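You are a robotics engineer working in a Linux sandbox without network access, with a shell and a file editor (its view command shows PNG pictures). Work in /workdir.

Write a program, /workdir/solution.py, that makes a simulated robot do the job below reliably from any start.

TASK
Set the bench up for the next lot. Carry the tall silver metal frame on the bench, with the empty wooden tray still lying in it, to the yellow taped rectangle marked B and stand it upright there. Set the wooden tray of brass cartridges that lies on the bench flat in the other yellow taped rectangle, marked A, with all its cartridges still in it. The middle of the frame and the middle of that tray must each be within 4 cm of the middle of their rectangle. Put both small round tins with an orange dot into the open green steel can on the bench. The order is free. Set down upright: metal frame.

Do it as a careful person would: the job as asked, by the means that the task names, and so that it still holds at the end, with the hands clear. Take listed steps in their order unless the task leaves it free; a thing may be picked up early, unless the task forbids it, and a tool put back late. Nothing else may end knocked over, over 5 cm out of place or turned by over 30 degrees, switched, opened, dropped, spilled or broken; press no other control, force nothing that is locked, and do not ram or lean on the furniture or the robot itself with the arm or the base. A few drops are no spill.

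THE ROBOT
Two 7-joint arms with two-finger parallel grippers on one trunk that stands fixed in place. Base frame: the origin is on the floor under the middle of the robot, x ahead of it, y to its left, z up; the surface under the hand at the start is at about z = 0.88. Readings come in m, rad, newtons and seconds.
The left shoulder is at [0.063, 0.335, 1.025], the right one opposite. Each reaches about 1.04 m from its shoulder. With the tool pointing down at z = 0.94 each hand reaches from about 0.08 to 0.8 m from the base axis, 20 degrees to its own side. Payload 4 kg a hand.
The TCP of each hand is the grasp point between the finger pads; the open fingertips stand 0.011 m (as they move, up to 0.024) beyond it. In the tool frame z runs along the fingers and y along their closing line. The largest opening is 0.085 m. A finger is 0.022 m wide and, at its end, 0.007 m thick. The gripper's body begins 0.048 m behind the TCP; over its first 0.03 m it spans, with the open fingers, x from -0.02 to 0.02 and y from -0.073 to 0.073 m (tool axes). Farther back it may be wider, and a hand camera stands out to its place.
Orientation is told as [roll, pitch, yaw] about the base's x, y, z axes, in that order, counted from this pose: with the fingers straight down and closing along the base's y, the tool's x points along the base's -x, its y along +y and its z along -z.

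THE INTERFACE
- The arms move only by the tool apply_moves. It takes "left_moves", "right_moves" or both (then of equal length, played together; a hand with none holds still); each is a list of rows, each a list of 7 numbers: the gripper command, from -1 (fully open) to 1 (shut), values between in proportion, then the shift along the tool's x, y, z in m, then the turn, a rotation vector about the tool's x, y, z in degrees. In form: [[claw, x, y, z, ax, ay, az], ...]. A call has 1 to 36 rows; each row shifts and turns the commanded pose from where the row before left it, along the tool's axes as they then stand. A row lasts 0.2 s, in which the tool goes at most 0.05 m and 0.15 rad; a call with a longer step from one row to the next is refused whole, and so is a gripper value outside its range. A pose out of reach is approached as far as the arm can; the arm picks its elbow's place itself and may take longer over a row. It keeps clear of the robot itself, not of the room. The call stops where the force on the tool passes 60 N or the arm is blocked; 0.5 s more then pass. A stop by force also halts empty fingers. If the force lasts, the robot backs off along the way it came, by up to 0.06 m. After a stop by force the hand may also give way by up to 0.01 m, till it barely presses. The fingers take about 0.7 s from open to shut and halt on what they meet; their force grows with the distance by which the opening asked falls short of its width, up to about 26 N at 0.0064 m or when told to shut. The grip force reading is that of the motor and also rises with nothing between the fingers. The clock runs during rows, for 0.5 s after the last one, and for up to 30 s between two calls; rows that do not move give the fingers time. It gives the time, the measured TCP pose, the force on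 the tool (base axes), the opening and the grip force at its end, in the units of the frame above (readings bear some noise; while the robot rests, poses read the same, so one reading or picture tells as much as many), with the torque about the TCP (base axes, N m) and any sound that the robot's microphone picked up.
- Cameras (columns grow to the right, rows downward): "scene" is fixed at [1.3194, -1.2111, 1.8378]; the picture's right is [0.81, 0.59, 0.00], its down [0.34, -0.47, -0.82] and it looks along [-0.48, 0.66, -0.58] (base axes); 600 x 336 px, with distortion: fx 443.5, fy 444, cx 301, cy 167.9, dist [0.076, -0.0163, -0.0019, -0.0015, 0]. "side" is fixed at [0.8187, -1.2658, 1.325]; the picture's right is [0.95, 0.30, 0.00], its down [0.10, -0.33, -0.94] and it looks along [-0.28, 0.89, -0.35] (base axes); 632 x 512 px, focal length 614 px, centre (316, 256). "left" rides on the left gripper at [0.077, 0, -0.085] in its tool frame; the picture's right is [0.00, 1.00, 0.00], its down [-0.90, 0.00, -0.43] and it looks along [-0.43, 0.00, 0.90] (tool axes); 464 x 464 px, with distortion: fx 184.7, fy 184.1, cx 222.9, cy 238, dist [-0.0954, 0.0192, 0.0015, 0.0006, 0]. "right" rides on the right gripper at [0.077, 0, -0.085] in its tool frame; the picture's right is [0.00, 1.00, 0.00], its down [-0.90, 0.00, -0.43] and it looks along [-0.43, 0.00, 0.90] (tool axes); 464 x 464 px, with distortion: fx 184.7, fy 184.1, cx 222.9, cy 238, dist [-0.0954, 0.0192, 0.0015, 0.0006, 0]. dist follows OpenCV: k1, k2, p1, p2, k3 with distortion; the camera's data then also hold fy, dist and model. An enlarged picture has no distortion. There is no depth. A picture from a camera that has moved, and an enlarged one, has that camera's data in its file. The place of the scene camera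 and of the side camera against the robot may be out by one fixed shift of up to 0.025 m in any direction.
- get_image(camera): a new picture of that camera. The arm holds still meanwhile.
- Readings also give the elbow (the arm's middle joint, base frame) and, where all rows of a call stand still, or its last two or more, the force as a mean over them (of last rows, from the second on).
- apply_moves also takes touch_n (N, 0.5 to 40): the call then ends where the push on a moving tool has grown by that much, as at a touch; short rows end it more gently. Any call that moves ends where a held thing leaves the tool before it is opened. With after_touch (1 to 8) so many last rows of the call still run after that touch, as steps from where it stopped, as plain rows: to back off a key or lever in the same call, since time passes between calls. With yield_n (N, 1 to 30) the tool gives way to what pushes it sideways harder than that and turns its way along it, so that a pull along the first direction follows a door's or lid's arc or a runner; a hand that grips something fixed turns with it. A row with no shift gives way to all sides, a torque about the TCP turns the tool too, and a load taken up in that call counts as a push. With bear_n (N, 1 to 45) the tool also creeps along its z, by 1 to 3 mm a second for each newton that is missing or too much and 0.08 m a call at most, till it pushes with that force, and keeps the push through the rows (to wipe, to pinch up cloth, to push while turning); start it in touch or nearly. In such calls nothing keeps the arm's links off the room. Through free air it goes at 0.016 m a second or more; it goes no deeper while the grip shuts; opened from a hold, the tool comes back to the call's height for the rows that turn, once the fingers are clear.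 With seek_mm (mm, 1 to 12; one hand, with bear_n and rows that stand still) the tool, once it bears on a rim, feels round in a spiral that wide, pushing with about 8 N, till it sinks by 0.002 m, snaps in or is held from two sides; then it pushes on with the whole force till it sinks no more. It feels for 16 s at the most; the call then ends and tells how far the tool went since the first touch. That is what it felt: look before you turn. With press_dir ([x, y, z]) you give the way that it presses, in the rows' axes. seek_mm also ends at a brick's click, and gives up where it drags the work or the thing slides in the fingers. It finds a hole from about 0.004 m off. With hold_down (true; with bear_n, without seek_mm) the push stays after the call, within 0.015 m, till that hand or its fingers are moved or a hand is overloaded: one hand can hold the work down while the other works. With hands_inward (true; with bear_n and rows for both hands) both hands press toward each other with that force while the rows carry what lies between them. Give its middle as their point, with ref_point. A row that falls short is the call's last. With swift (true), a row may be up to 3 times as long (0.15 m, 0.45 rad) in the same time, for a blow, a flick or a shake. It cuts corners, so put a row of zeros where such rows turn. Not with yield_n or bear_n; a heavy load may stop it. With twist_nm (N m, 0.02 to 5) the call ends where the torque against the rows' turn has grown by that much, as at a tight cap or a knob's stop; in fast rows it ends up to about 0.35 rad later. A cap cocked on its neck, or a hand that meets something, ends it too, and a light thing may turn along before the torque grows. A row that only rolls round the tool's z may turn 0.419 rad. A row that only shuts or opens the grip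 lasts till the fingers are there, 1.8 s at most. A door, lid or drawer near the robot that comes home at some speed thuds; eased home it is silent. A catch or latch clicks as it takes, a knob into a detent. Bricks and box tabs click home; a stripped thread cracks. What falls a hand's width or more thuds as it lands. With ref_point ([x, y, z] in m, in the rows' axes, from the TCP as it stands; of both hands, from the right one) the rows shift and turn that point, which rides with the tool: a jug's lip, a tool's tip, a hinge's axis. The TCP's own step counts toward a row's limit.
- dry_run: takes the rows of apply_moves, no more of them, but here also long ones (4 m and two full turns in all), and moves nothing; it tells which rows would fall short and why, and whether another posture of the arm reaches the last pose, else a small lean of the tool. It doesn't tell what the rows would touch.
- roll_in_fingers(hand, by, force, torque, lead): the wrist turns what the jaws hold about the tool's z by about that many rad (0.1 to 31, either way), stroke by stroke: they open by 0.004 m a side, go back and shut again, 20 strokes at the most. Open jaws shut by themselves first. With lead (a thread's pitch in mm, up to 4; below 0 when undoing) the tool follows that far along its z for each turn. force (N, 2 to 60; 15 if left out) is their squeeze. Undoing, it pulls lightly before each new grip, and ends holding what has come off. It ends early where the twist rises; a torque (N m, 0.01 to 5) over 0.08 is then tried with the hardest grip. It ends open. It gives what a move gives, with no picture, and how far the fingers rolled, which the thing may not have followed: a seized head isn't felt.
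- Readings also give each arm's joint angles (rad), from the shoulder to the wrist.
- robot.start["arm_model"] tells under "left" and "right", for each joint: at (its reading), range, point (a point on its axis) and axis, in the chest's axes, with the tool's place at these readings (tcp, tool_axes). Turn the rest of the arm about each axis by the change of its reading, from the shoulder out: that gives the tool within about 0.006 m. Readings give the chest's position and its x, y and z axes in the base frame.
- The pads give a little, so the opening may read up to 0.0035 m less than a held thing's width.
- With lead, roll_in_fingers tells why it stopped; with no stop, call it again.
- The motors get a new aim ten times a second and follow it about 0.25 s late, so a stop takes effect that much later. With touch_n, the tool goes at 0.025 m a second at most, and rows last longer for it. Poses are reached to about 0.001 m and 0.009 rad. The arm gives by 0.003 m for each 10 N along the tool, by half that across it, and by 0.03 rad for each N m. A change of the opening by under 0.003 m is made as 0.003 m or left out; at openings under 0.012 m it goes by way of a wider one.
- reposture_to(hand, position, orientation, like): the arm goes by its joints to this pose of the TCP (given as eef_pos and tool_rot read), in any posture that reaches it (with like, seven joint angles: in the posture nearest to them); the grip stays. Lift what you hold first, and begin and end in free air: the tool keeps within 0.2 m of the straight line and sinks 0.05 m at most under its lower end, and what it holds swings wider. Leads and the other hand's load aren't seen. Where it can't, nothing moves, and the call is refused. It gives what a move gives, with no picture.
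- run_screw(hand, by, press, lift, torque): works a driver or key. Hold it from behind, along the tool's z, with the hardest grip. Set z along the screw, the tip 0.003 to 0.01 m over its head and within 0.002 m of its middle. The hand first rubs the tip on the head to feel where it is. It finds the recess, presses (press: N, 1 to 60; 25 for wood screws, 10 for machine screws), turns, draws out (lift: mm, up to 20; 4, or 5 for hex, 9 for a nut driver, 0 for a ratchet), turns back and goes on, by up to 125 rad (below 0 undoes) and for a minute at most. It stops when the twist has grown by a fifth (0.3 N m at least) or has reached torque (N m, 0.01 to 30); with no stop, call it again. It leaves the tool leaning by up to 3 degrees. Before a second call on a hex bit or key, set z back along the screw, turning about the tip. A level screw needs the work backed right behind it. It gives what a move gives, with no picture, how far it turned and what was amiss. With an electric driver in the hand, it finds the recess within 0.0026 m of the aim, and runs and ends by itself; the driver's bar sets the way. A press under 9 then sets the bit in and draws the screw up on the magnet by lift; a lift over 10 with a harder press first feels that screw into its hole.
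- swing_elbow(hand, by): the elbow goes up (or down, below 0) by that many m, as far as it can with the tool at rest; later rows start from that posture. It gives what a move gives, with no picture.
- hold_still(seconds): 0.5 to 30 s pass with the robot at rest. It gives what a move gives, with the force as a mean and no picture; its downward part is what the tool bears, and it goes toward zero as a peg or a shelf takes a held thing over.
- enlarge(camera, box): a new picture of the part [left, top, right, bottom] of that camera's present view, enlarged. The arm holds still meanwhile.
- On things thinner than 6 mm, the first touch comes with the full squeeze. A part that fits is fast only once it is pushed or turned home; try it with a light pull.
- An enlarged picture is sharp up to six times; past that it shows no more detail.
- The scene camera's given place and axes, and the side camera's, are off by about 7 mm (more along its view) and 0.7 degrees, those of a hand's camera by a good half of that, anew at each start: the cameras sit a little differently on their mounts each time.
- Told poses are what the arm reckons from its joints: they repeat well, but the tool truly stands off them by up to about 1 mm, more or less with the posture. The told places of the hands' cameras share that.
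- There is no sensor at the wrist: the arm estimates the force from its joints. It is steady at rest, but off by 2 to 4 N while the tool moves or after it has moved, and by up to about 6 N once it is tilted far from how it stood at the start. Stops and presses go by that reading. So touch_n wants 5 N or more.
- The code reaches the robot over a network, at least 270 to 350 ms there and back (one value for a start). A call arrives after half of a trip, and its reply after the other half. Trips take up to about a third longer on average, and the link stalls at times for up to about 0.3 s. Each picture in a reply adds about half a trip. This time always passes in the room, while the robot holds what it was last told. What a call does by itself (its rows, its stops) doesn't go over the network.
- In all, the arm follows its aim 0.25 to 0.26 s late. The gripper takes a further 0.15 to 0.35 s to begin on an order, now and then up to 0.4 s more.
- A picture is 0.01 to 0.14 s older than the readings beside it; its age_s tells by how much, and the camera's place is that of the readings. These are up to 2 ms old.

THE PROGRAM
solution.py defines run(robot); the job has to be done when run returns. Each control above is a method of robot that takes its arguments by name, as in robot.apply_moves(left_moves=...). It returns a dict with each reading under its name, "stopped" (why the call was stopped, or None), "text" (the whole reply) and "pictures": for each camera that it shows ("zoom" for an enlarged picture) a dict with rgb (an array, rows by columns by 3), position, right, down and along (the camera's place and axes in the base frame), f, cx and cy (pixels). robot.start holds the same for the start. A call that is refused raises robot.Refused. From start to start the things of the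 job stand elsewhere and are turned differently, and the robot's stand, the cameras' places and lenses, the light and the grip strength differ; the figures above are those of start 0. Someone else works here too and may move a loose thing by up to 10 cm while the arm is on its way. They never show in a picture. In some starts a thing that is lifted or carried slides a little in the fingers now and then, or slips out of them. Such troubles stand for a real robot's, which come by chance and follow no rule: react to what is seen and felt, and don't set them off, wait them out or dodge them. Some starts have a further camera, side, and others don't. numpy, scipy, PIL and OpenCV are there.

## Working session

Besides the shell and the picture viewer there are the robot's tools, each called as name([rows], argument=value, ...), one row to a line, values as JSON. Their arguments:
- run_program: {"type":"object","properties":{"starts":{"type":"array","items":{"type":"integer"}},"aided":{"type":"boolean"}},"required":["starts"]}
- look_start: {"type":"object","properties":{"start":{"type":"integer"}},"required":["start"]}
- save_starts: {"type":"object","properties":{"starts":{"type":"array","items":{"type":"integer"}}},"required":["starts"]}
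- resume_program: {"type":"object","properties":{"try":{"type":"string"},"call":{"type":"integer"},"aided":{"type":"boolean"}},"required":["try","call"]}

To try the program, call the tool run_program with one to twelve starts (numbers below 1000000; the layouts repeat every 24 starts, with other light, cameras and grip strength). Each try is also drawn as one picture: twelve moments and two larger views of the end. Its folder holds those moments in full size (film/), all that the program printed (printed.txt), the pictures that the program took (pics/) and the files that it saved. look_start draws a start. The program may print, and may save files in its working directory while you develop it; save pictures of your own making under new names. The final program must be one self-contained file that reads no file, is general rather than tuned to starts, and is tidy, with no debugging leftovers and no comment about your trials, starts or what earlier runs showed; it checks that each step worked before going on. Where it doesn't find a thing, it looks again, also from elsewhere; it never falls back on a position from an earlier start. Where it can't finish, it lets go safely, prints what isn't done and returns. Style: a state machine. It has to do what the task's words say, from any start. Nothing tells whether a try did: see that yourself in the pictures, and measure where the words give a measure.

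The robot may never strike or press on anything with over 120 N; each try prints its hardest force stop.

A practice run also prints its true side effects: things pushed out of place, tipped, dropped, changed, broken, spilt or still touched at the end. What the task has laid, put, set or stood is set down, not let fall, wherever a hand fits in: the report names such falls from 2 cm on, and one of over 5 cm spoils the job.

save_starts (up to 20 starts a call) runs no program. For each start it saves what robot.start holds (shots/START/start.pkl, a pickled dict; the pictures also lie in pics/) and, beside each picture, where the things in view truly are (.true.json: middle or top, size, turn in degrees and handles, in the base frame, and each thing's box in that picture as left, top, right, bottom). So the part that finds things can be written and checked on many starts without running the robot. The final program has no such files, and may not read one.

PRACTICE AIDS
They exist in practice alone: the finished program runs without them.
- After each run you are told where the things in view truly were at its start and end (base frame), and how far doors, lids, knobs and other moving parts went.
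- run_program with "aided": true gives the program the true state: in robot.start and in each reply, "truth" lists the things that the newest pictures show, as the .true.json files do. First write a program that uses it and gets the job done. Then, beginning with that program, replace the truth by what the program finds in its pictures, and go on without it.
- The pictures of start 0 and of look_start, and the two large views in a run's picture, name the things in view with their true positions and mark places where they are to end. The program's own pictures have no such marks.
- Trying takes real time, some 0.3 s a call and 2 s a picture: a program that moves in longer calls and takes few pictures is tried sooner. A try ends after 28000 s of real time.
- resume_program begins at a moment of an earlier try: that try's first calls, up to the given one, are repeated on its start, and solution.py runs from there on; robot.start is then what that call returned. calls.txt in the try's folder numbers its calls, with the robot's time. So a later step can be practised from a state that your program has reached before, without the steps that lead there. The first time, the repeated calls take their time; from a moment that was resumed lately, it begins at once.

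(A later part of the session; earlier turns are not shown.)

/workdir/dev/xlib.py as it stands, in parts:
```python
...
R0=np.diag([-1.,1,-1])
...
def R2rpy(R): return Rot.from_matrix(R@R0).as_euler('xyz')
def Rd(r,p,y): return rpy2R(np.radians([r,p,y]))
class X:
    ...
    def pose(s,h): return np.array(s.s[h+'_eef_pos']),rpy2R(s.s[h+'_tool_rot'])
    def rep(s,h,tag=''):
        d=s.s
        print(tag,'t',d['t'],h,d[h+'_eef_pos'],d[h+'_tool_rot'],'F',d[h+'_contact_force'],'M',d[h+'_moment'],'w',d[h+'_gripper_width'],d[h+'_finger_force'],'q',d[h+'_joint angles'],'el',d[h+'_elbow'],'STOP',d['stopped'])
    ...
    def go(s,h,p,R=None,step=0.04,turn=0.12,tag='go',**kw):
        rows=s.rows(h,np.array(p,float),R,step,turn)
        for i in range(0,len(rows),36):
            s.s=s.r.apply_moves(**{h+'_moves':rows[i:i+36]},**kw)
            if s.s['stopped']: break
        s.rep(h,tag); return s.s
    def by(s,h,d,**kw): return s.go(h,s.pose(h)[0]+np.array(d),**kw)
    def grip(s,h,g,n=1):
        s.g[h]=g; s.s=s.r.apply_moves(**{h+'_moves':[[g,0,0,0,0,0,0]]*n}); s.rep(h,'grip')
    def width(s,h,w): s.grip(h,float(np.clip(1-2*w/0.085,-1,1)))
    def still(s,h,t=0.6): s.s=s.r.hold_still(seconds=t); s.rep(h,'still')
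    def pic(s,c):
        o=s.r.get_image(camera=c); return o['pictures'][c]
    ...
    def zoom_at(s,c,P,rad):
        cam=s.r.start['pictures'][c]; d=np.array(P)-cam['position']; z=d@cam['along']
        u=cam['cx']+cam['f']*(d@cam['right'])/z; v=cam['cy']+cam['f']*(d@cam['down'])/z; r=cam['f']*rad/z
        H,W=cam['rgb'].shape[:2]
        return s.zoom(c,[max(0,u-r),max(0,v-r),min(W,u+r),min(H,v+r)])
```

```bash
cd /workdir; ls -R runs/003_start1; cat runs/003_start1/printed.txt | cut -c1-1500; cat runs/003_start1/calls.txt | cut -c1-300
```

```text
runs/003_start1:
calls.txt
film
film.png
pics
printed.txt
solution.py

runs/003_start1/film:
00_0s.png
01_0s.png
02_7s.png
03_7s.png
04_13s.png
05_13s.png
06_19s.png
07_19s.png
08_23s.png
09_23s.png
10_24s.png
11_24s.png

runs/003_start1/pics:
000_left.json
000_left.png
000_right.json
000_right.png
000_scene.json
000_scene.png
000_side.json
000_side.png
001_zoom.json
001_zoom.png
002_zoom.json
002_zoom.png
003_zoom.json
003_zoom.png
009_right.json
009_right.png
010_zoom.json
010_zoom.png
012_right.json
012_right.png
016_right.json
016_right.png
017_zoom.json
017_zoom.png
020_left.json
020_left.png
022_left.json
022_left.png
023_side.json
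023_side.png
024_scene.json
024_scene.png
[{'name': 'metal frame', 'centre': [0.515, 0.041, 1.045], 'size': [0.164, 0.132, 0.33], 'yaw': 30.0, 'tilt': 0, 'foot_top_z': [0.88, 1.21]}, {'name': 'taped spot B', 'top': [0.8, 0.07, 0.88], 'size': [0.2, 0.29], 'yaw': -90.0}, {'name': 'part-filled wooden tray', 'centre': [0.643, -0.529, 0.893], 'size': [0.146, 0.25, 0.027], 'yaw': -147.0, 'tilt': 0, 'foot_top_z': [0.88, 0.907]}, {'name': 'taped spot A', 'top': [0.8, -0.2, 0.88], 'size': [0.2, 0.29], 'yaw': -90.0}, {'name': 'orange-dot desiccant tin', 'centre': [0.476, 0.313, 0.887], 'size': [0.052, 0.052, 0.014], 'yaw': 11.0, 'tilt': 0, 'foot_top_z': [0.88, 0.894]}, {'name': 'lot 2208 steel can', 'top': [0.8, 0.31, 0.883], 'size': [0.15, 0.29], 'yaw': 90.0}, {'name': 'orange-dot desiccant tin', 'centre': [0.555, 0.503, 0.887], 'size': [0.052, 0.052, 0.014], 'yaw': 153.0, 'tilt': 0, 'foot_top_z': [0.88, 0.894]}, {'name': 'empty wooden tray', 'centre': [0.515, 0.041, 0.897], 'size': [0.146, 0.25, 0.027], 'yaw': 30.0, 'tilt': 0, 'foot_top_z': [0.884, 0.911]}]
go t 2.4 left [0.3206, 0.198, 1.2816] [-0.002, -0.005, -0.002] F [2.1, 0.8, 1.1] M [-0.12, 0.42, 0.07] w 0.0852 0.1 q [0.501, 0.028, 0.038, 1.061, 0.0, 2.047, 2.679] el [0.0731, 0.3291, 1.4449] STOP None
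t: 2.4
left_eef_pos: [0.3206, 0.198, 1.2816]
left_tool_rot: [-0.002, -0.005, -0.002]
left_contact_force: [2.1, 0.8, 1.1]
left_moment: [-0.12, 0.42, 0.07]
left_gripper_width: 0.0852
left_finger_force: 0.1
left_joint angles: [0.501, 0.028, 0.038, 1.061, 0.0, 2.047, 2.679]
left_elbow: [0.0731, 0.3291, 1.4449]
left hand out of reach, approached as far as the arm can: row 1 (row 1: joint 6 at its end (1 is at the shoulder); short by 0.004 m and 0.0 rad)
right_eef_pos: [0.3515, -0.135, 1.253]
right_tool_rot: [0.0, 0.0, -0.002]
right_contact_force: [0.2, 0.1, 0.1]
right_moment: [0.05, 0.02, 0.04]
right_gripper_width: 0.0852
right_finger_force: 0.0
right_joint angles: [0.527, 0.148, -0.077, 1.028, 0.012, 1.967, 2.541]
right_elbow: [0.1161, -0.304, 1.4411]
left joints allow a turn about the tool's z of: [0.349, -5.585]
chest position: [-0.0, 0.0, 1.0247]
chest axes: [[1.0, 0.0, 0.0], [0.0, 1.0, 0.0], [0.0, 0.0, 1.0]]
dict_keys(['stopped', 'text', 't', 'left_eef_pos', 'left_tool_rot', 'left_contact_force', 'left_moment', 'left_gripper_width', 'left_finger_force', 'left_joint angles', 'left_elbow', 'left hand out of reach, approached as far as the arm can', 'right_eef_pos', 'right_tool_rot', 'right_contact_force', 'right_moment', 'right_gripper_width', 'right_finger_force', 'right_joint angles', 'right_elbow', "left joints allow a turn about the tool's z of", 'chest position', 'chest axes', 'truth', 'pictures']) dict_keys([])
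go t 3.5 right [0.3517, -0.1349, 1.2755] [0.0, 0.0, -0.002] F [-0.8, 0.3, -1.4] M [-0.09, -0.29, -0.07] w 0.0852 0.1 q [0.529, 0.175, -0.079, 0.915, 0.016, 2.053, 2.539] el [0.126, -0.2979, 1.439] STOP None
go t 4.7 left [0.3157, 0.2469, 1.2839] [-0.004, -0.005, 0.0] F [0.6, -2.2, 0.5] M [0.33, 0.17, 0.17] w 0.0852 0.1 q [0.421, -0.028, 0.106, 1.108, 0.0, 2.054, 2.829] el [0.0521, 0.339, 1.4452] STOP None
go t 7.0 right [0.5299, 0.0411, 1.2711] [0.004, -0.436, 0.524] F [-0.7, -0.4, -1.5] M [0.08, -0.25, -0.09] w 0.0852 0.1 q [0.658, 0.487, -0.124, 0.574, 0.152, 1.653, 2.957] el [0.2179, -0.2139, 1.397] STOP None
go t 9.9 right [0.4479, -0.1004, 1.3299] [-0.003, -0.44, 0.527] F [-0.4, -0.8, -0.7] M [0.02, -0.1, 0.03] w 0.0852 0.1 q [0.192, 0.154, -0.475, 0.866, 0.126, 1.7, 3.065] el [0.1208, -0.3241, 1.4407] STOP None
go t 12.5 right [0.4804, -0.2877, 1.309] [0.03, -0.169, 0.192] F [0.2, -0.3, -0.5] M [-0.01, -0.06, 0.0] w 0.0852 0.1 q [-0.29, 0.351, -0.77, 0.639, 0.286, 2.053, 3.065] el [0.192, -0.377, 1.4221] STOP None
go t 15.4 right [0.5898, -0.4509, 1.1149] [0.005, -0.238, 0.438] F [-0.9, 0.8, -1.6] M [-0.16, -0.24, 0.08] w 0.0852 0.1 q [-0.761, 1.14, -2.182, 1.093, 1.415, 2.049, 3.058] el [0.325, -0.6029, 1.205] STOP None
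go t 19.4 left [0.6001, 0.331, 1.2005] [-0.004, -0.527, 0.003] F [0.9, 1.9, 0.7] M [-0.3, 0.2, -0.22] w 0.0852 0.1 q [-0.314, 0.194, -0.398, 1.297, 0.113, 1.14, 3.061] el [0.1331, 0.36, 1.438] STOP None
go t 21.8 left [0.76, 0.3096, 1.1807] [0.004, -0.696, 0.0] F [1.5, 1.3, 1.1] M [-0.14, 0.35, -0.07] w 0.0852 0.0 q [-0.148, 0.49, -0.356, 1.042, 0.295, 0.949, 2.944] el [0.2532, 0.365, 1.3971] STOP None
every row is in reach
1 0.2 s enlarge
2 0.7 s enlarge
3 1.2 s enlarge
4 2.4 s apply_moves
5 3.5 s apply_moves
6 4.7 s apply_moves
7 7.0 s apply_moves
8 7.3 s get_image
9 7.9 s enlarge
10 9.9 s apply_moves
11 10.3 s get_image
12 12.5 s apply_moves
13 15.4 s apply_moves
14 15.8 s get_image
15 16.3 s enlarge
16 19.4 s apply_moves
17 19.8 s get_image
18 21.8 s apply_moves
19 22.2 s get_image
20 22.7 s get_image
21 23.3 s get_image
22 23.8 s dry_run
```

View /workdir/runs/003_start1/film.png

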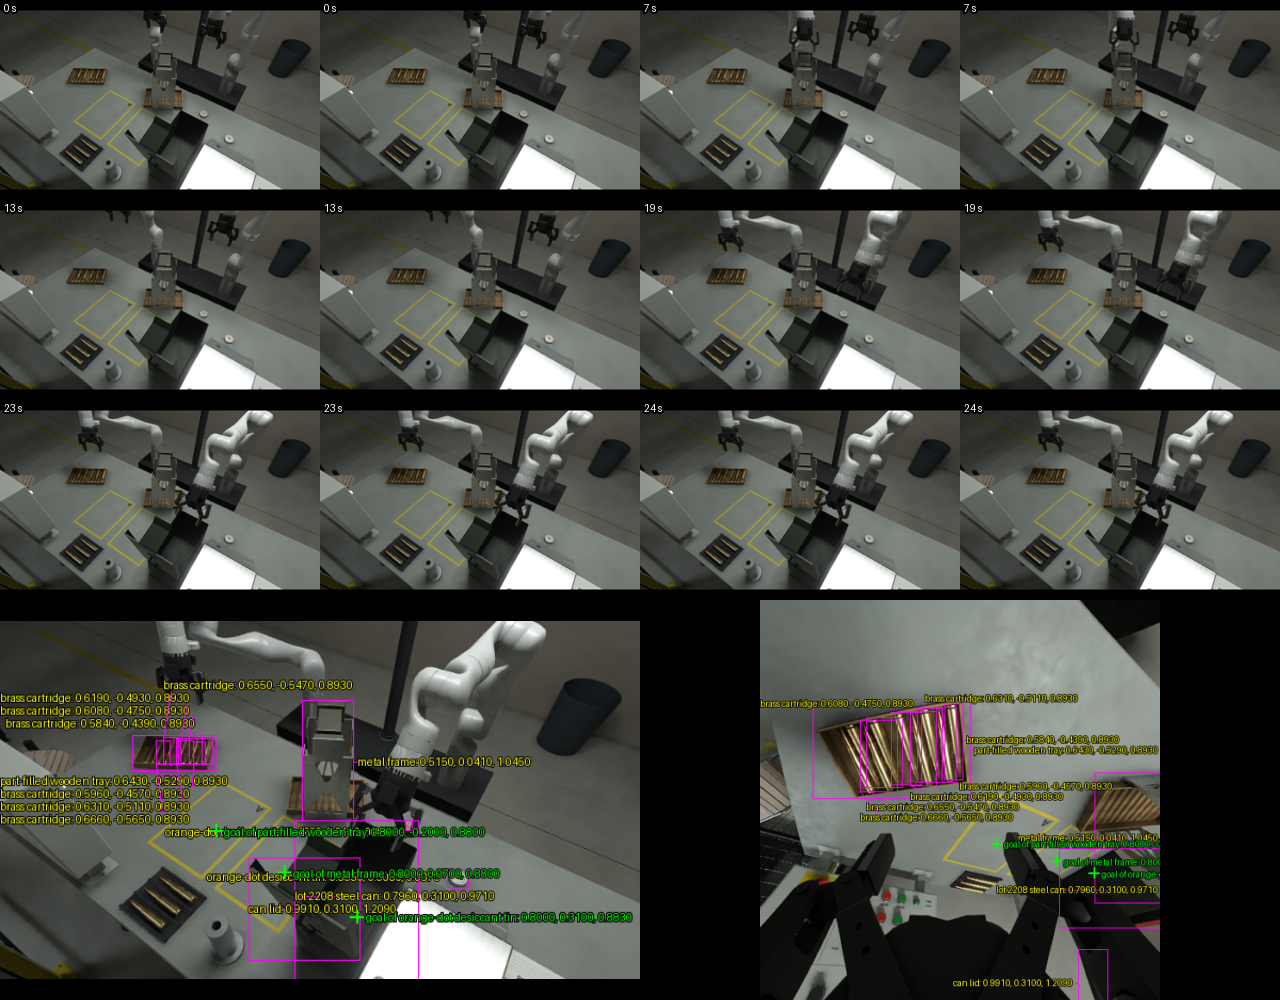

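```bash
cd /workdir; cat > dev/mont.py <<'E'
import sys, cv2, numpy as np, os
def mont(files,cols,out,size=None):
    ims=[cv2.imread(f) if isinstance(f,str) else f for f in files]
    if size: ims=[cv2.resize(i,None,fx=size/max(i.shape[:2]),fy=size/max(i.shape[:2]),interpolation=cv2.INTER_AREA if size<max(i.shape[:2]) else cv2.INTER_CUBIC) for i in ims]
    h=max(i.shape[0] for i in ims); w=max(i.shape[1] for i in ims)
    rows=(len(ims)+cols-1)//cols
    M=np.zeros((rows*h,cols*w,3),np.uint8)
    for k,(f,im) in enumerate(zip(files,ims)):
        im=im.copy()
        if isinstance(f,str): cv2.putText(im,os.path.basename(f)[:-4],(5,16),0,0.5,(0,255,255),1)
        M[k//cols*h:k//cols*h+im.shape[0],k%cols*w:k%cols*w+im.shape[1]]=im
    cv2.imwrite(out,M)
if __name__=='__main__':
    mont(sys.argv[4:],int(sys.argv[2]),sys.argv[1],int(sys.argv[3]) or None)
E
P=runs/003_start1/pics; python3 dev/mont.py v/a.png 3 0 $P/001_zoom.png $P/002_zoom.png $P/003_zoom.png $P/010_zoom.png $P/017_zoom.png $P/023_side.png;  python3 dev/mont.py v/b.png 3 600 $P/009_right.png $P/012_right.png $P/016_right.png $P/020_left.png $P/022_left.png; cat $P/010_zoom.json; file $P/*zoom.png
```

```text
{"position": [0.4387, -0.013, 1.315], "right": [-0.5013, 0.8653, 0.0056], "down": [0.5504, 0.3138, 0.7736], "along": [0.6677, 0.3909, -0.6335], "f": 361.6, "cx": 216.4, "cy": 250.9, "age_s": 0.068}bash: file: command not found
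```

View /workdir/v/a.png

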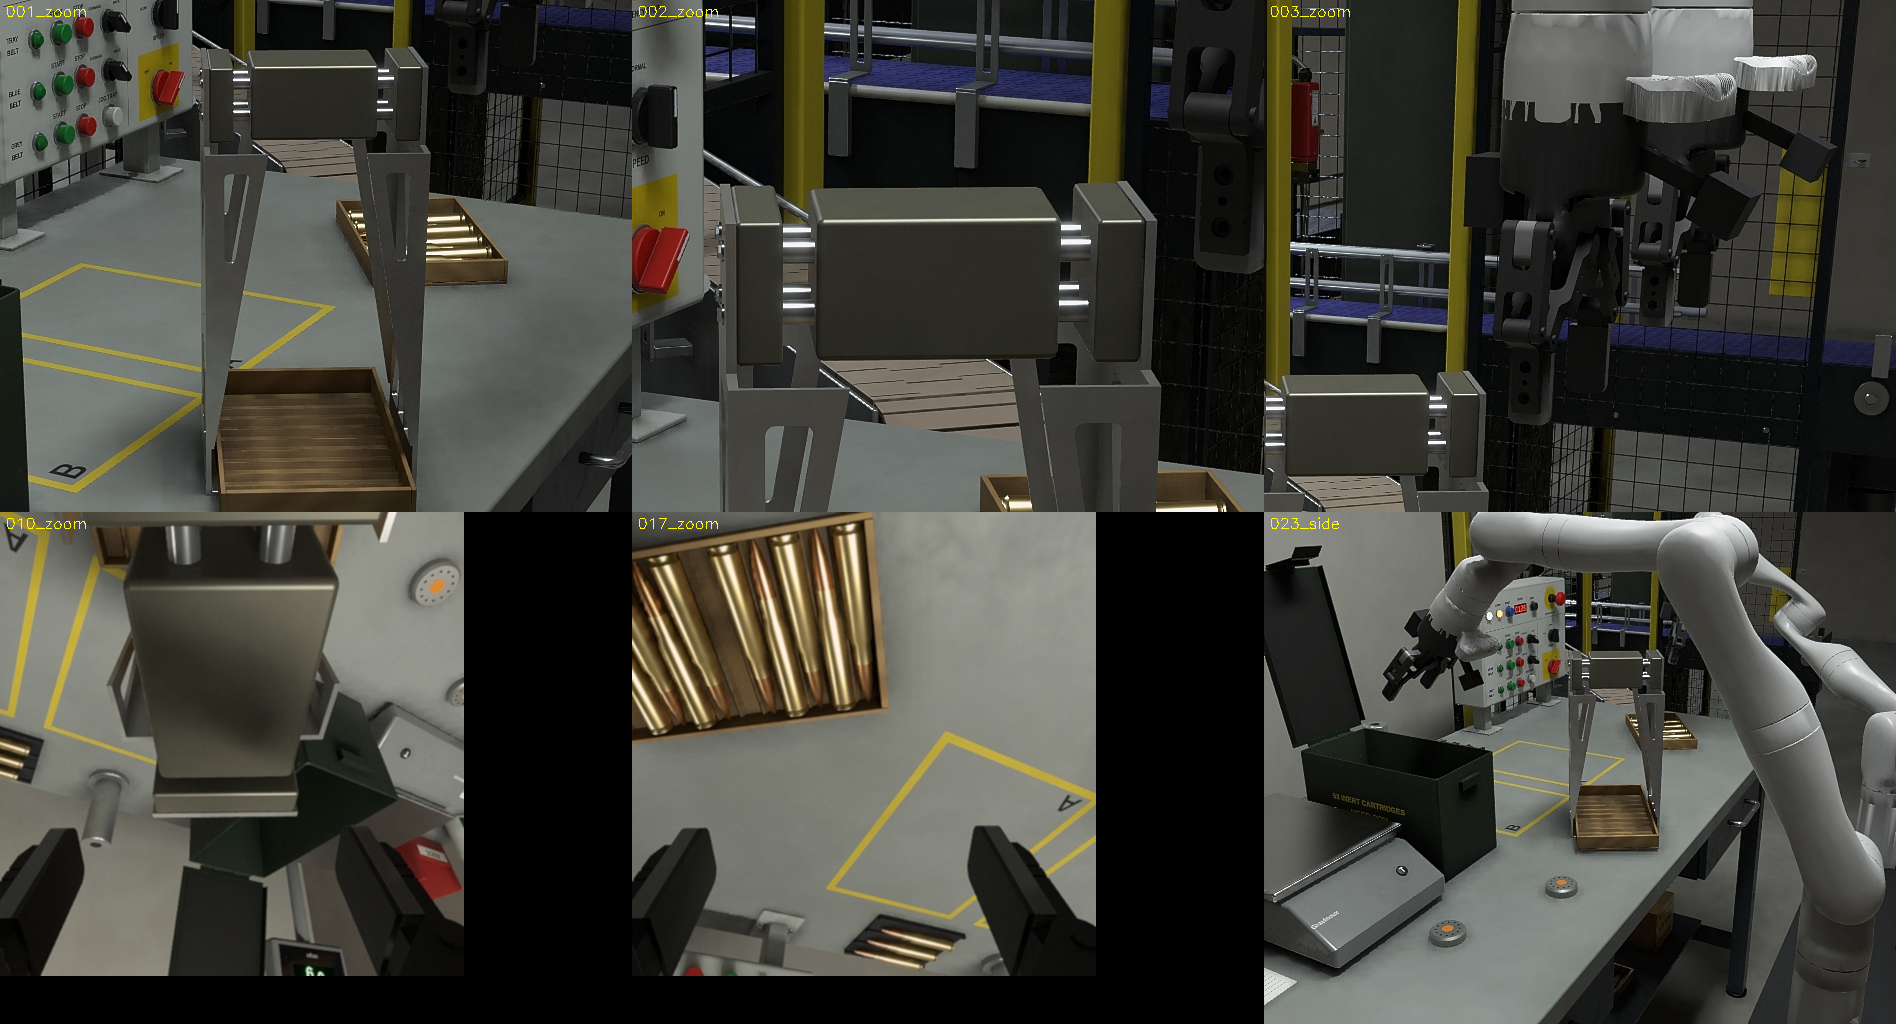

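View /workdir/v/b.png

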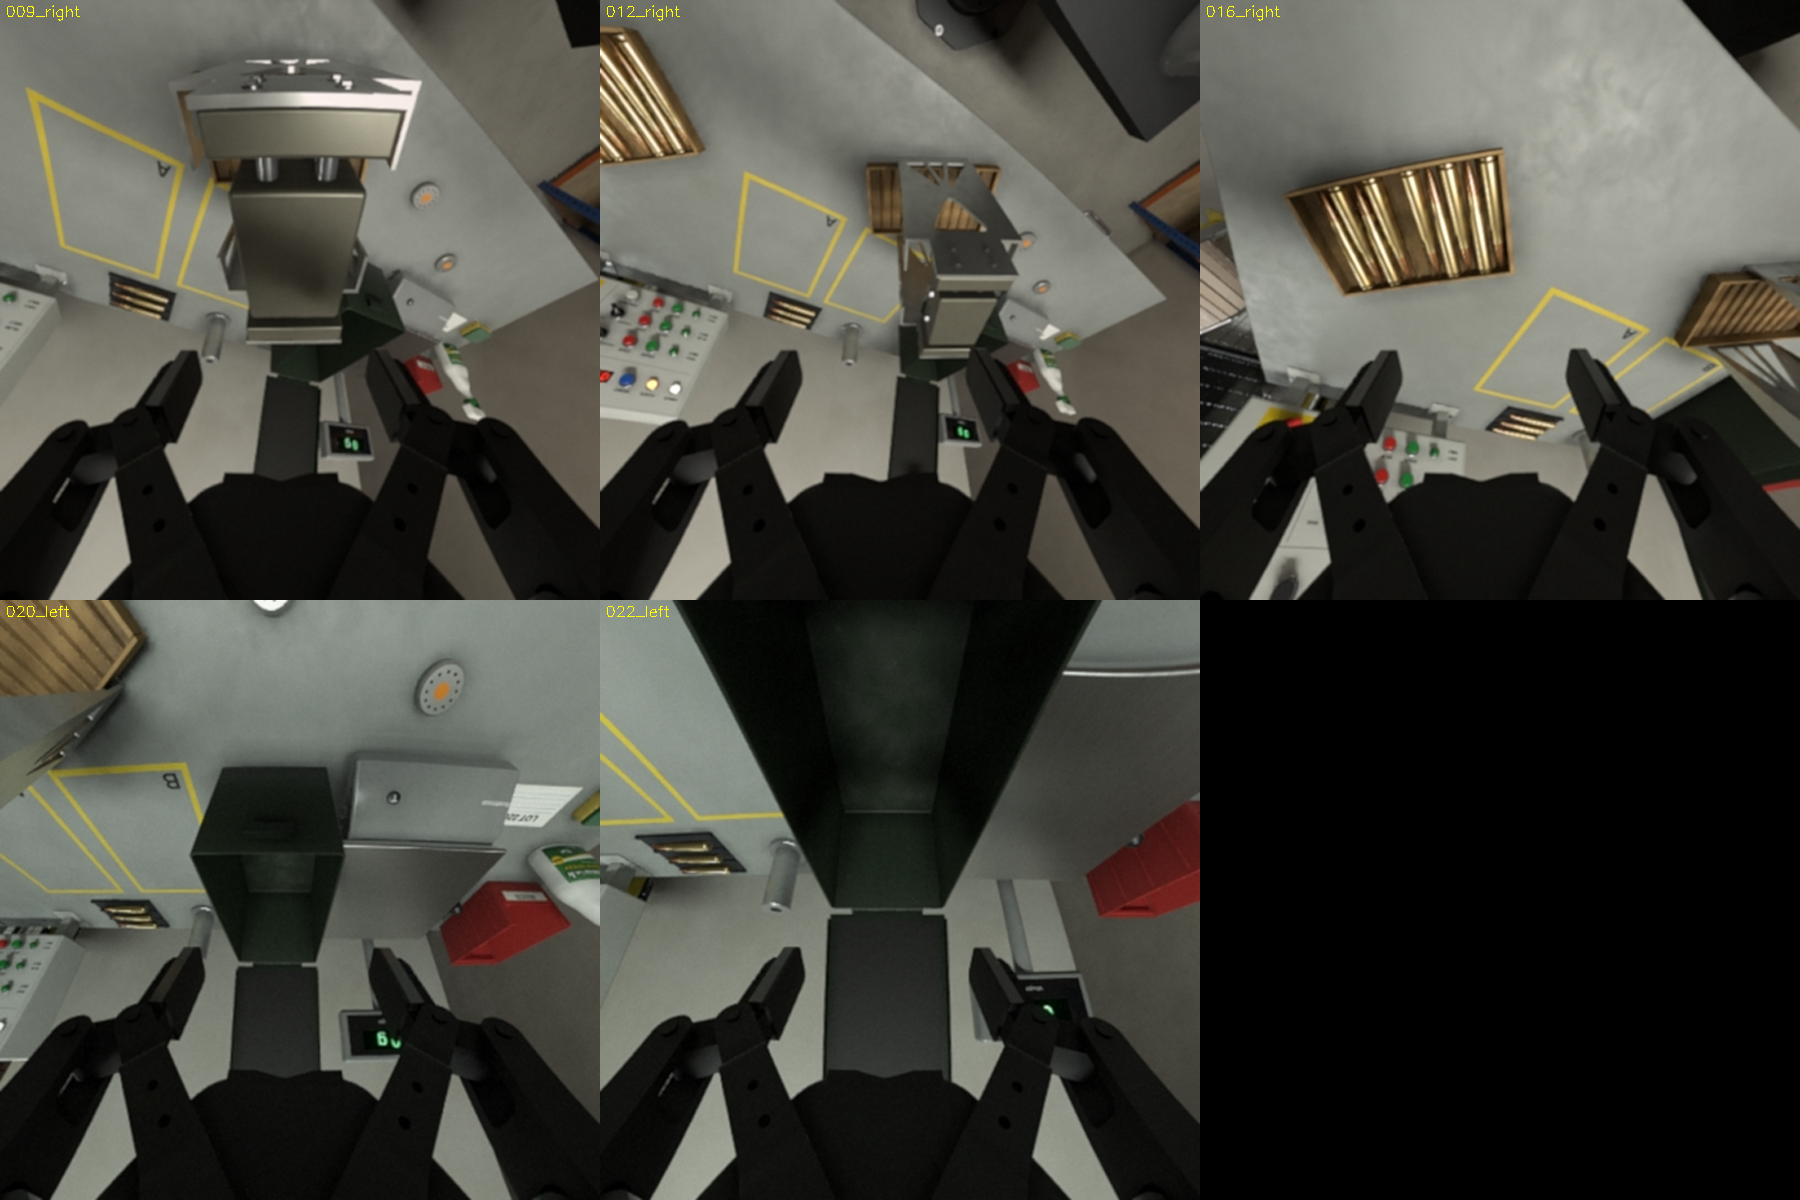

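```bash
cd /workdir; cat > dev/vis.py <<'E'
import numpy as np, cv2, json
def load(path):
    c=json.load(open(path[:-4]+'.json'))
    for k in ('position','right','down','along','dist'):
        if k in c: c[k]=np.array(c[k],float)
    c['rgb']=cv2.imread(path)[:,:,::-1].copy(); return c
def proj(c,P):
    d=np.asarray(P,float)-c['position']; z=d@c['along']; x=d@c['right']/z; y=d@c['down']/z
    if c.get('dist') is not None:
        k1,k2,p1,p2,k3=c['dist']; r=x*x+y*y; s=1+k1*r+k2*r*r+k3*r**3
        x,y=x*s+2*p1*x*y+p2*(r+2*x*x), y*s+p1*(r+2*y*y)+2*p2*x*y
    return np.stack([c['cx']+c['f']*x,c['cy']+c.get('fy',c['f'])*y],-1)
def ray(c,uv):
    uv=np.asarray(uv,float).reshape(-1,1,2)
    K=np.array([[c['f'],0,c['cx']],[0,c.get('fy',c['f']),c['cy']],[0,0,1]])
    n=cv2.undistortPointsIter(uv,K,c.get('dist',np.zeros(5)),None,None,(3,50,1e-9)).reshape(-1,2)
    return n[:,:1]*c['right']+n[:,1:]*c['down']+c['along']
def onplane(c,uv,p0,n=(0,0,1)):
    d=ray(c,uv); n=np.array(n,float); t=((np.array(p0)-c['position'])@n)/(d@n); return c['position']+t[:,None]*d
def Rz(a):
    a=np.radians(a); return np.array([[np.cos(a),-np.sin(a),0],[np.sin(a),np.cos(a),0],[0,0,1]])
E
cat > /tmp/b.py <<'E'
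import sys; sys.path.insert(0,'dev')
from vis import *
P='runs/003_start1/pics/'
C=np.array([0.515,0.041,0]);R=Rz(30)
c=load(P+'009_right.png'); s=464/600
pts=np.array([(230,196),(365,193),(248,318),(341,317),(199,111),(399,111),(204,159),(393,157),(195,96),(412,94),(246,343),(341,343)])*s
print(np.round((onplane(c,pts,[0,0,1.21])-C)@R,4))
c=load(P+'002_zoom.png')
for yy in (0.028,):
    pts=np.array([(815,220),(1058,220),(816,358),(1058,358)])-[632,0]
    print(np.round((onplane(c,pts,C+R[:,1]*yy,R[:,1])-C)@R,4))
pts=np.array([(736,222),(782,222),(738,363),(783,363),(1096,222),(1143,222),(1096,361),(1143,361),(1156,222)])-[632,0]
print(np.round((onplane(c,pts,C+R[:,1]*0.038,R[:,1])-C)@R,4))
pts=np.array([(723,390),(848,390),(1043,388),(1160,388)])-[632,0]
print(np.round((onplane(c,pts,C+R[:,1]*0.066,R[:,1])-C)@R,4))
c=load(P+'017_zoom.png'); C=np.array([0.643,-0.529,0]);R=Rz(-147)
pts=np.array([(888,708),(881,706),(872,514),(866,518),(700,733),(700,729)])-[632,512]
print(np.round((onplane(c,pts,[0,0,0.907])-C)@R,4))
E
python3 /tmp/b.py
cat > dev/kin.py <<'E'
import numpy as np
from scipy.spatial.transform import Rotation as Rot
class Arm:
    def __init__(s,start,hand):
        m=start['arm_model'][hand]; A=np.array(start['chest axes']).T; o=np.array(start['chest position'])
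        s.at=np.array(m['at']); s.lo,s.hi=np.array(m['range']).T
        s.pt=np.array(m['point'])@A.T+o; s.ax=np.array(m['axis'])@A.T; s.ax/=np.linalg.norm(s.ax,axis=1)[:,None]
        s.tcp=np.array(m['tcp'])@A.T+o; s.R=Rot.from_matrix(A@np.array(m['tool_axes']).T).as_matrix()
        s.K=np.array([np.cross(np.eye(3),a) for a in s.ax]); s.K2=s.K@s.K
    def fk(s,q):
        q=np.atleast_2d(q); d=q-s.at; n=len(q)
        L=np.eye(3)+np.sin(d)[:,:,None,None]*s.K+(1-np.cos(d))[:,:,None,None]*s.K2
        R=np.empty((n,7,3,3)); P=np.empty((n,8,3)); R[:,0]=L[:,0]; P[:,0]=s.pt[0]
        pts=np.vstack([s.pt,s.tcp])
        for j in range(7):
            if j: R[:,j]=R[:,j-1]@L[:,j]
            P[:,j+1]=P[:,j]+R[:,j]@(pts[j+1]-pts[j])
        ax=np.einsum('njab,jb->nja',R,s.ax)
        return P,ax,R[:,6]@s.R
    def step(s,q,p,R,damp=1e-4,cap=0.4):
        P,ax,Rt=s.fk(q)
        e=np.concatenate([p-P[:,7],0.3*Rot.from_matrix(R@Rt.transpose(0,2,1)).as_rotvec()],1)
        J=np.concatenate([np.cross(ax,P[:,7:]-P[:,:7]),0.3*ax],2).transpose(0,2,1)
        dq=(J.transpose(0,2,1)@np.linalg.solve(J@J.transpose(0,2,1)+damp*np.eye(6),e[:,:,None]))[:,:,0]
        dq*=np.minimum(1,cap/(np.abs(dq).max(1,keepdims=True)+1e-9))
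        return q+dq,np.linalg.norm(e,axis=1)
    def ik(s,p,R,n=150,m=0.05,seed=0):
        q=np.random.default_rng(seed).uniform(s.lo,s.hi,(n,7)); q[:,1]=np.abs(q[:,1])*0.6; q[:,[0,2]]*=0.6
        for i in range(30):
            q,e=s.step(q,p,R,1e-3 if i<20 else 1e-5,0.6)
            q[:,::2]=(q[:,::2]+np.pi)%(2*np.pi)-np.pi; q[:,1::2]=np.clip(q[:,1::2],s.lo[1::2]+m,s.hi[1::2]-m)
        ok=(e<5e-4)&(q>s.lo+m-1e-6).all(1)&(q<s.hi-m+1e-6).all(1)
        return q[ok]
    def track(s,q,p0,R0,p1,R1,n=30):
        q=np.atleast_2d(q); rv=Rot.from_matrix(R1@R0.T).as_rotvec(); out=[]
        for t in np.arange(1,n+1)/n:
            for k in range(2): q,e=s.step(q,p0+t*(p1-p0),Rot.from_rotvec(rv*t).as_matrix()@R0,1e-6)
            out.append(q)
        return np.array(out)
E
cat > /tmp/c.py <<'E'
import sys; sys.path.insert(0,'dev')
from kin import *; from xlib import *
np.set_printoptions(precision=3,suppress=True,linewidth=200)
st=pickle.load(open('shots/1/start.pkl','rb'))
L=Arm(st,'left');Rr=Arm(st,'right')
P,ax,R=L.fk([-0.148, 0.49, -0.356, 1.042, 0.295, 0.949, 2.944]); print(P[0,7],R2rpy(R[0]),P[0,3])
P,ax,R=Rr.fk([-0.761, 1.14, -2.182, 1.093, 1.415, 2.049, 3.058]); print(P[0,7],R2rpy(R[0]),P[0,3])
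P,ax,R=L.fk(np.zeros(7)); print(P[0],ax[0],R[0])
P,ax,R=Rr.fk(np.zeros(7)); print(P[0],ax[0],R[0])
print(L.track([-0.314, 0.194, -0.398, 1.297, 0.113, 1.14, 3.061],np.array([0.6001, 0.331, 1.2005]),Rd(0,-30,0),np.array([0.76,0.31,1.18]),Rd(0,-40,0))[-1])
print(Rr.track([0.529, 0.175, -0.079, 0.915, 0.016, 2.053, 2.539],np.array([0.3517, -0.1349, 1.2755]),Rd(0,0,0),np.array([0.53,0.04,1.27]),Rd(0,-25,30))[-1],[0.658, 0.487, -0.124, 0.574, 0.152, 1.653, 2.957])
import time; t=time.time(); q=L.ik(np.array([0.6,0.3,1.0]),Rd(0,0,180)); print(len(q),time.time()-t); print(q[:10])
E
python3 /tmp/c.py
```

```text
[[-0.0443 -0.0341  1.21  ]
 [-0.0459  0.0263  1.21  ]
 [ 0.0469 -0.0373  1.21  ]
 [ 0.0461  0.0309  1.21  ]
 [-0.0768 -0.04    1.21  ]
 [-0.0771  0.0319  1.21  ]
 [-0.0603 -0.042   1.21  ]
 [-0.0614  0.0344  1.21  ]
 [-0.0812 -0.0403  1.21  ]
 [-0.0823  0.0349  1.21  ]
 [ 0.0824 -0.0436  1.21  ]
 [ 0.083   0.0374  1.21  ]]
[[ 0.0548  0.028   1.2015]
 [-0.0385  0.028   1.2008]
 [ 0.0542  0.028   1.1475]
 [-0.0401  0.028   1.1466]]
[[ 0.0853  0.038   1.203 ]
 [ 0.0679  0.038   1.2029]
 [ 0.0848  0.038   1.1483]
 [ 0.0674  0.038   1.1481]
 [-0.0517  0.038   1.2019]
 [-0.0697  0.038   1.2018]
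 [-0.0536  0.038   1.1478]
 [-0.0719  0.038   1.1476]
 [-0.0747  0.038   1.2017]]
[[ 0.0912  0.066   1.1449]
 [ 0.0441  0.066   1.1444]
 [-0.0298  0.066   1.1444]
 [-0.0743  0.066   1.144 ]]
[[-0.0681 -0.1207  0.907 ]
 [-0.0652 -0.1149  0.907 ]
 [ 0.0723 -0.12    0.907 ]
 [ 0.0707 -0.1161  0.907 ]
 [-0.0705  0.0504  0.907 ]
 [-0.0664  0.0487  0.907 ]]
[0.76  0.31  1.181] [ 0.004 -0.697 -0.001] [0.253 0.365 1.397]
[ 0.589 -0.451  1.115] [ 0.006 -0.236  0.44 ] [ 0.324 -0.603  1.205]
[[0.06  0.33  0.896]
 [0.06  0.335 1.025]
 [0.06  0.342 1.235]
 [0.06  0.335 1.446]
 [0.06  0.329 1.654]
 [0.06  0.329 1.76 ]
 [0.06  0.329 1.927]
 [0.06  0.329 2.069]] [[ 0.  0. -1.]
 [ 0.  1. -0.]
 [-0. -0.  1.]
 [ 0.  1. -0.]
 [-0.  0.  1.]
 [ 0.  1. -0.]
 [-0.  0.  1.]] [[-1. -0. -0.]
 [ 0. -1.  0.]
 [-0.  0.  1.]]
[[ 0.06  -0.33   0.896]
 [ 0.06  -0.335  1.025]
 [ 0.06  -0.342  1.235]
 [ 0.06  -0.335  1.445]
 [ 0.06  -0.329  1.654]
 [ 0.06  -0.329  1.76 ]
 [ 0.06  -0.329  1.927]
 [ 0.06  -0.329  2.069]] [[ 0.  0.  1.]
 [ 0.  1.  0.]
 [ 0. -0. -1.]
 [ 0.  1.  0.]
 [ 0.  0. -1.]
 [ 0.  1.  0.]
 [ 0.  0. -1.]] [[-1. -0. -0.]
 [ 0. -1. -0.]
 [-0. -0.  1.]]
[[-0.149  0.487 -0.35   1.05   0.284  0.941  2.951]]
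[[ 0.646  0.487 -0.16   0.58   0.179  1.652  2.947]] [0.658, 0.487, -0.124, 0.574, 0.152, 1.653, 2.957]
131 0.0158994197845459
[[-0.443  1.219 -1.893  1.167  1.35   1.992 -0.829]
 [ 0.538  0.719  0.988  1.216  2.557 -1.492 -2.777]
 [ 0.453  0.662  0.777  1.212  2.692 -1.438 -2.87 ]
 [-0.262  0.667 -0.626  1.176  0.376  1.41  -0.318]
 [ 0.55   0.731  1.025  1.217 -0.609  1.503  0.383]
 [ 0.48   0.677  0.841  1.213  2.652 -1.452 -2.842]
 [-0.264  0.668 -0.633  1.177 -2.762 -1.41   2.82 ]
 [-0.443  1.22  -1.895  1.169 -1.792 -1.992  2.31 ]
 [-0.443  1.219 -1.894  1.169 -1.792 -1.992  2.31 ]
 [ 0.468  0.67   0.811  1.213  2.671 -1.445 -2.855]]
```

```bash
cd /workdir; cat shots/1/pics/000_side.json; cat >> dev/xlib.py <<'E'
def tool(z,x):
    z=np.array(z,float); z/=np.linalg.norm(z); x=np.array(x,float); x=x-z*(x@z); x/=np.linalg.norm(x)
    return np.stack([x,np.cross(z,x),z],1)
def u(a,el=0):
    a,el=np.radians([a,el]); return np.array([np.cos(a)*np.cos(el),np.sin(a)*np.cos(el),np.sin(el)])
def repo(x,arms,h,p,R,like=None,tag='repo'):
    q0=np.array(x.s[h+'_joint angles']) if like is None else np.array(like)
    qs=arms[h].ik(np.array(p,float),R)
    q=qs[np.argmin(((qs-q0)**2).sum(1))]
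    print('want',np.round(q,3))
    try:
        x.s=x.r.reposture_to(hand=h,position=[float(v) for v in p],orientation=[float(v) for v in R2rpy(R)],like=[float(v) for v in q])
        print(x.s['text'][-300:] if x.n==0 else ''); x.n+=1
    except x.r.Refused as e: print('REFUSED',e)
    x.rep(h,tag)
E
cat > dev/e2.py <<'E'
def run(robot):
    x=X(robot); arms={h:Arm(robot.start,h) for h in ('left','right')}
    S=[]
    def shot(h,rad=0.2,back=0.14):
        p,R=x.pose(h); z=x.zoom_at('side',p-R[:,2]*back,rad); S.append((z,dict((k,v) for k,v in x.s.items() if k!='pictures')))
    cam=robot.start['pictures']['side']; p=np.array([0.45,0.42,1.0]); d=p-cam['position']; az=np.degrees(np.arctan2(d[1],d[0])); print('az',az)
    x.go('left',[0.4,0.42,1.1])
    repo(x,arms,'left',p,tool([0,0,-1],u(az+90)),like=[0,0.3,0,1.5,0,1.3,0]); shot('left')
    x.width('left',0.052); shot('left')
    x.go('left',p,tool([0,0,-1],u(az))); shot('left'); shot('left',0.1,0.06)
    x.grip('left',1); shot('left',0.1,0.06)
    x.grip('left',-1); shot('left',0.1,0.06)
    x.go('left',p,tool([0,0,-1],u(az+180))); shot('left')
    S.append((x.pic('side'),dict((k,v) for k,v in x.s.items() if k!='pictures')))
    S.append((x.pic('scene'),dict((k,v) for k,v in x.s.items() if k!='pictures')))
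    pickle.dump(S,open('shots.pkl','wb'))
    # frame, level grip
    C=np.array([0.515,0.041,1.178]); a=u(-60); R=tool(a,u(30))
    repo(x,arms,'left',C-a*0.12,R)
    x.pic('side');x.pic('left')
    x.go('left',C,step=0.015)
    x.pic('side');x.pic('left')
    x.still('left'); x.grip('left',1); x.still('left')
    x.by('left',[0,0,0.025],step=0.006); x.still('left')
    x.pic('side');x.pic('left')
    print([t for t in x.pic('side') and x.r.get_image(camera='side')['truth'] if 'frame' in t['name'] or 'empty' in t['name']])
    x.go('left',[0.55,0.05,1.203],tool(u(0),u(90)),step=0.015,turn=0.05); x.still('left')
    print([t for t in x.r.get_image(camera='side')['truth'] if 'frame' in t['name'] or 'empty' in t['name']])
    x.go('left',[0.8,0.07,1.203],step=0.015); x.still('left')
    print([t for t in x.r.get_image(camera='side')['truth'] if 'frame' in t['name'] or 'empty' in t['name']])
    x.go('left',[0.8,0.07,1.178],step=0.004); x.still('left')
    x.grip('left',-1)
    x.go('left',[0.65,0.07,1.178],step=0.02); x.pic('side')
E
cat dev/xlib.py dev/kin.py dev/e2.py > solution.py
```

```text
{"position": [-0.0046, 1.1794, 1.4471], "right": [-0.885, -0.4656, 0.0], "down": [-0.1613, 0.3066, -0.9381], "along": [0.4367, -0.8302, -0.3464], "f": 703.4, "cx": 316.0, "cy": 256.0, "age_s": 0.091}
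```

run_program(starts=[1], aided=true)

```text
start 1: the program ran to its end; ended at 78 s after 42 calls; force stops 0; side effects: none; picture: runs/004_start1/film.png
truly, at the start (base frame, m): metal frame middle [0.515, 0.041, 1.045], turned 30.0 degrees; taped spot B top [0.8, 0.07, 0.88], turned -90.0 degrees; part-filled wooden tray middle [0.643, -0.529, 0.893], turned -147.0 degrees; taped spot A top [0.8, -0.2, 0.88], turned -90.0 degrees; orange-dot desiccant tin middle [0.476, 0.313, 0.887], turned 11.0 degrees; lot 2208 steel can top [0.8, 0.31, 0.883], turned 90.0 degrees; orange-dot desiccant tin middle [0.555, 0.503, 0.887], turned 153.0 degrees; empty wooden tray middle [0.515, 0.041, 0.897], turned 30.0 degrees
truly, at the end (base frame, m): metal frame middle [0.77, 0.067, 1.045], turned 90.0 degrees; taped spot B top [0.8, 0.07, 0.88], turned -90.0 degrees; part-filled wooden tray middle [0.643, -0.529, 0.893], turned -147.0 degrees; taped spot A top [0.8, -0.2, 0.88], turned -90.0 degrees; orange-dot desiccant tin middle [0.476, 0.313, 0.887], turned 11.0 degrees; lot 2208 steel can top [0.8, 0.31, 0.883], turned 90.0 degrees; orange-dot desiccant tin middle [0.555, 0.503, 0.887], turned 153.0 degrees; empty wooden tray middle [0.768, 0.068, 0.897], turned 90.0 degrees; lot 2208 steel can middle [0.796, 0.31, 0.971], turned 90.0 degrees; can lid middle [0.991, 0.31, 1.209], turned to 103.0 degrees (shut 0.0, open 103.0)
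truly, parts that move: bench scale tare button slides from 0 (shut) to 2 (open) mm: -0 at the start, -0 to -0 on the way, -0 at the end; left bench drawer slides from 0 (shut) to 360 (open) mm: 0 at the start, 0 to 0 on the way, 0 at the end; can lid turns from 0 (shut) to 103 (open) degrees: 103 at the start, 103 to 103 on the way, 103 at the end; can latch turns from 0 (shut) to 70 (open) degrees: -0 at the start, -0 to -0 on the way, -0 at the end
[0.88, 1.216]}, {'name': 'empty wooden tray', 'centre': [0.504, 0.046, 0.9], 'size': [0.146, 0.25, 0.027], 'yaw': 29.0, 'tilt': 3, 'foot_top_z': [0.881, 0.92]}]
go t 61.9 left [0.5526, 0.0713, 1.1873] [1.478, 0.0, -1.559] F [3.8, 5.5, -15.4] M [0.15, 0.36, -0.63] w 0.0559 18.3 q [3.061, -0.693, 1.63, 2.142, -0.99, -1.78, -0.499] el [0.324, 0.339, 1.353] STOP stopped in row 22 (left hand): the arm was blocked; the commanded pose is now the measured one
still t 63.3 left [0.5526, 0.0713, 1.1873] [1.478, 0.0, -1.559] F [3.7, 5.5, -15.3] M [0.12, 0.35, -0.59] w 0.0559 18.2 q [3.061, -0.693, 1.63, 2.142, -0.99, -1.78, -0.499] el [0.324, 0.339, 1.353] STOP None
[{'name': 'metal frame', 'centre': [0.544, 0.07, 1.05], 'size': [0.164, 0.132, 0.33], 'yaw': 90.0, 'tilt': 5, 'foot_top_z': [0.88, 1.221]}, {'name': 'empty wooden tray', 'centre': [0.529, 0.071, 0.904], 'size': [0.146, 0.25, 0.027], 'yaw': 90.0, 'tilt': 5, 'foot_top_z': [0.88, 0.929]}]
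go t 68.1 left [0.7989, 0.0728, 1.1893] [1.433, 0.0, -1.55] F [2.3, 4.7, -15.0] M [0.26, 0.74, -0.46] w 0.0559 18.7 q [3.007, -0.941, 1.817, 1.511, -0.745, -1.246, -0.126] el [0.3951, 0.362, 1.278] STOP None
still t 69.6 left [0.7989, 0.0727, 1.1892] [1.433, 0.0, -1.55] F [2.6, 4.6, -14.3] M [0.41, 0.79, -0.51] w 0.0559 18.6 q [3.005, -0.941, 1.815, 1.513, -0.745, -1.246, -0.126] el [0.3951, 0.362, 1.278] STOP None
[{'name': 'metal frame', 'centre': [0.783, 0.072, 1.053], 'size': [0.164, 0.132, 0.33], 'yaw': 90.0, 'tilt': 9, 'foot_top_z': [0.88, 1.226]}, {'name': 'empty wooden tray', 'centre': [0.757, 0.073, 0.909], 'size': [0.146, 0.25, 0.027], 'yaw': 90.0, 'tilt': 7, 'foot_top_z': [0.88, 0.939]}]
go t 71.6 left [0.8014, 0.0683, 1.1885] [1.465, -0.002, -1.559] F [1.0, 5.0, -13.2] M [0.33, 0.9, -0.66] w 0.0559 18.8 q [3.012, -0.96, 1.822, 1.52, -0.688, -1.253, -0.154] el [0.4002, 0.3612, 1.2711] STOP None
still t 73.0 left [0.8018, 0.0683, 1.1885] [1.465, -0.002, -1.559] F [0.7, 4.6, -13.0] M [0.17, 0.91, -0.67] w 0.0564 18.5 q [3.012, -0.962, 1.822, 1.518, -0.689, -1.251, -0.152] el [0.4002, 0.3612, 1.2711] STOP None
grip t 74.5 left [0.8002, 0.0678, 1.1984] [1.485, 0.002, -1.56] F [0.7, 4.0, 0.9] M [0.19, 0.5, -0.55] w 0.0852 0.1 q [3.012, -0.953, 1.822, 1.52, -0.675, -1.253, -0.154] el [0.398, 0.3611, 1.2741] STOP None
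go t 76.9 left [0.6507, 0.0713, 1.1731] [1.48, 0.002, -1.561] F [3.5, 3.7, 1.7] M [0.01, 0.39, -0.43] w 0.0852 0.0 q [3.002, -0.826, 1.738, 1.972, -0.782, -1.6, -0.391] el [0.3639, 0.36, 1.3151] STOP None
```

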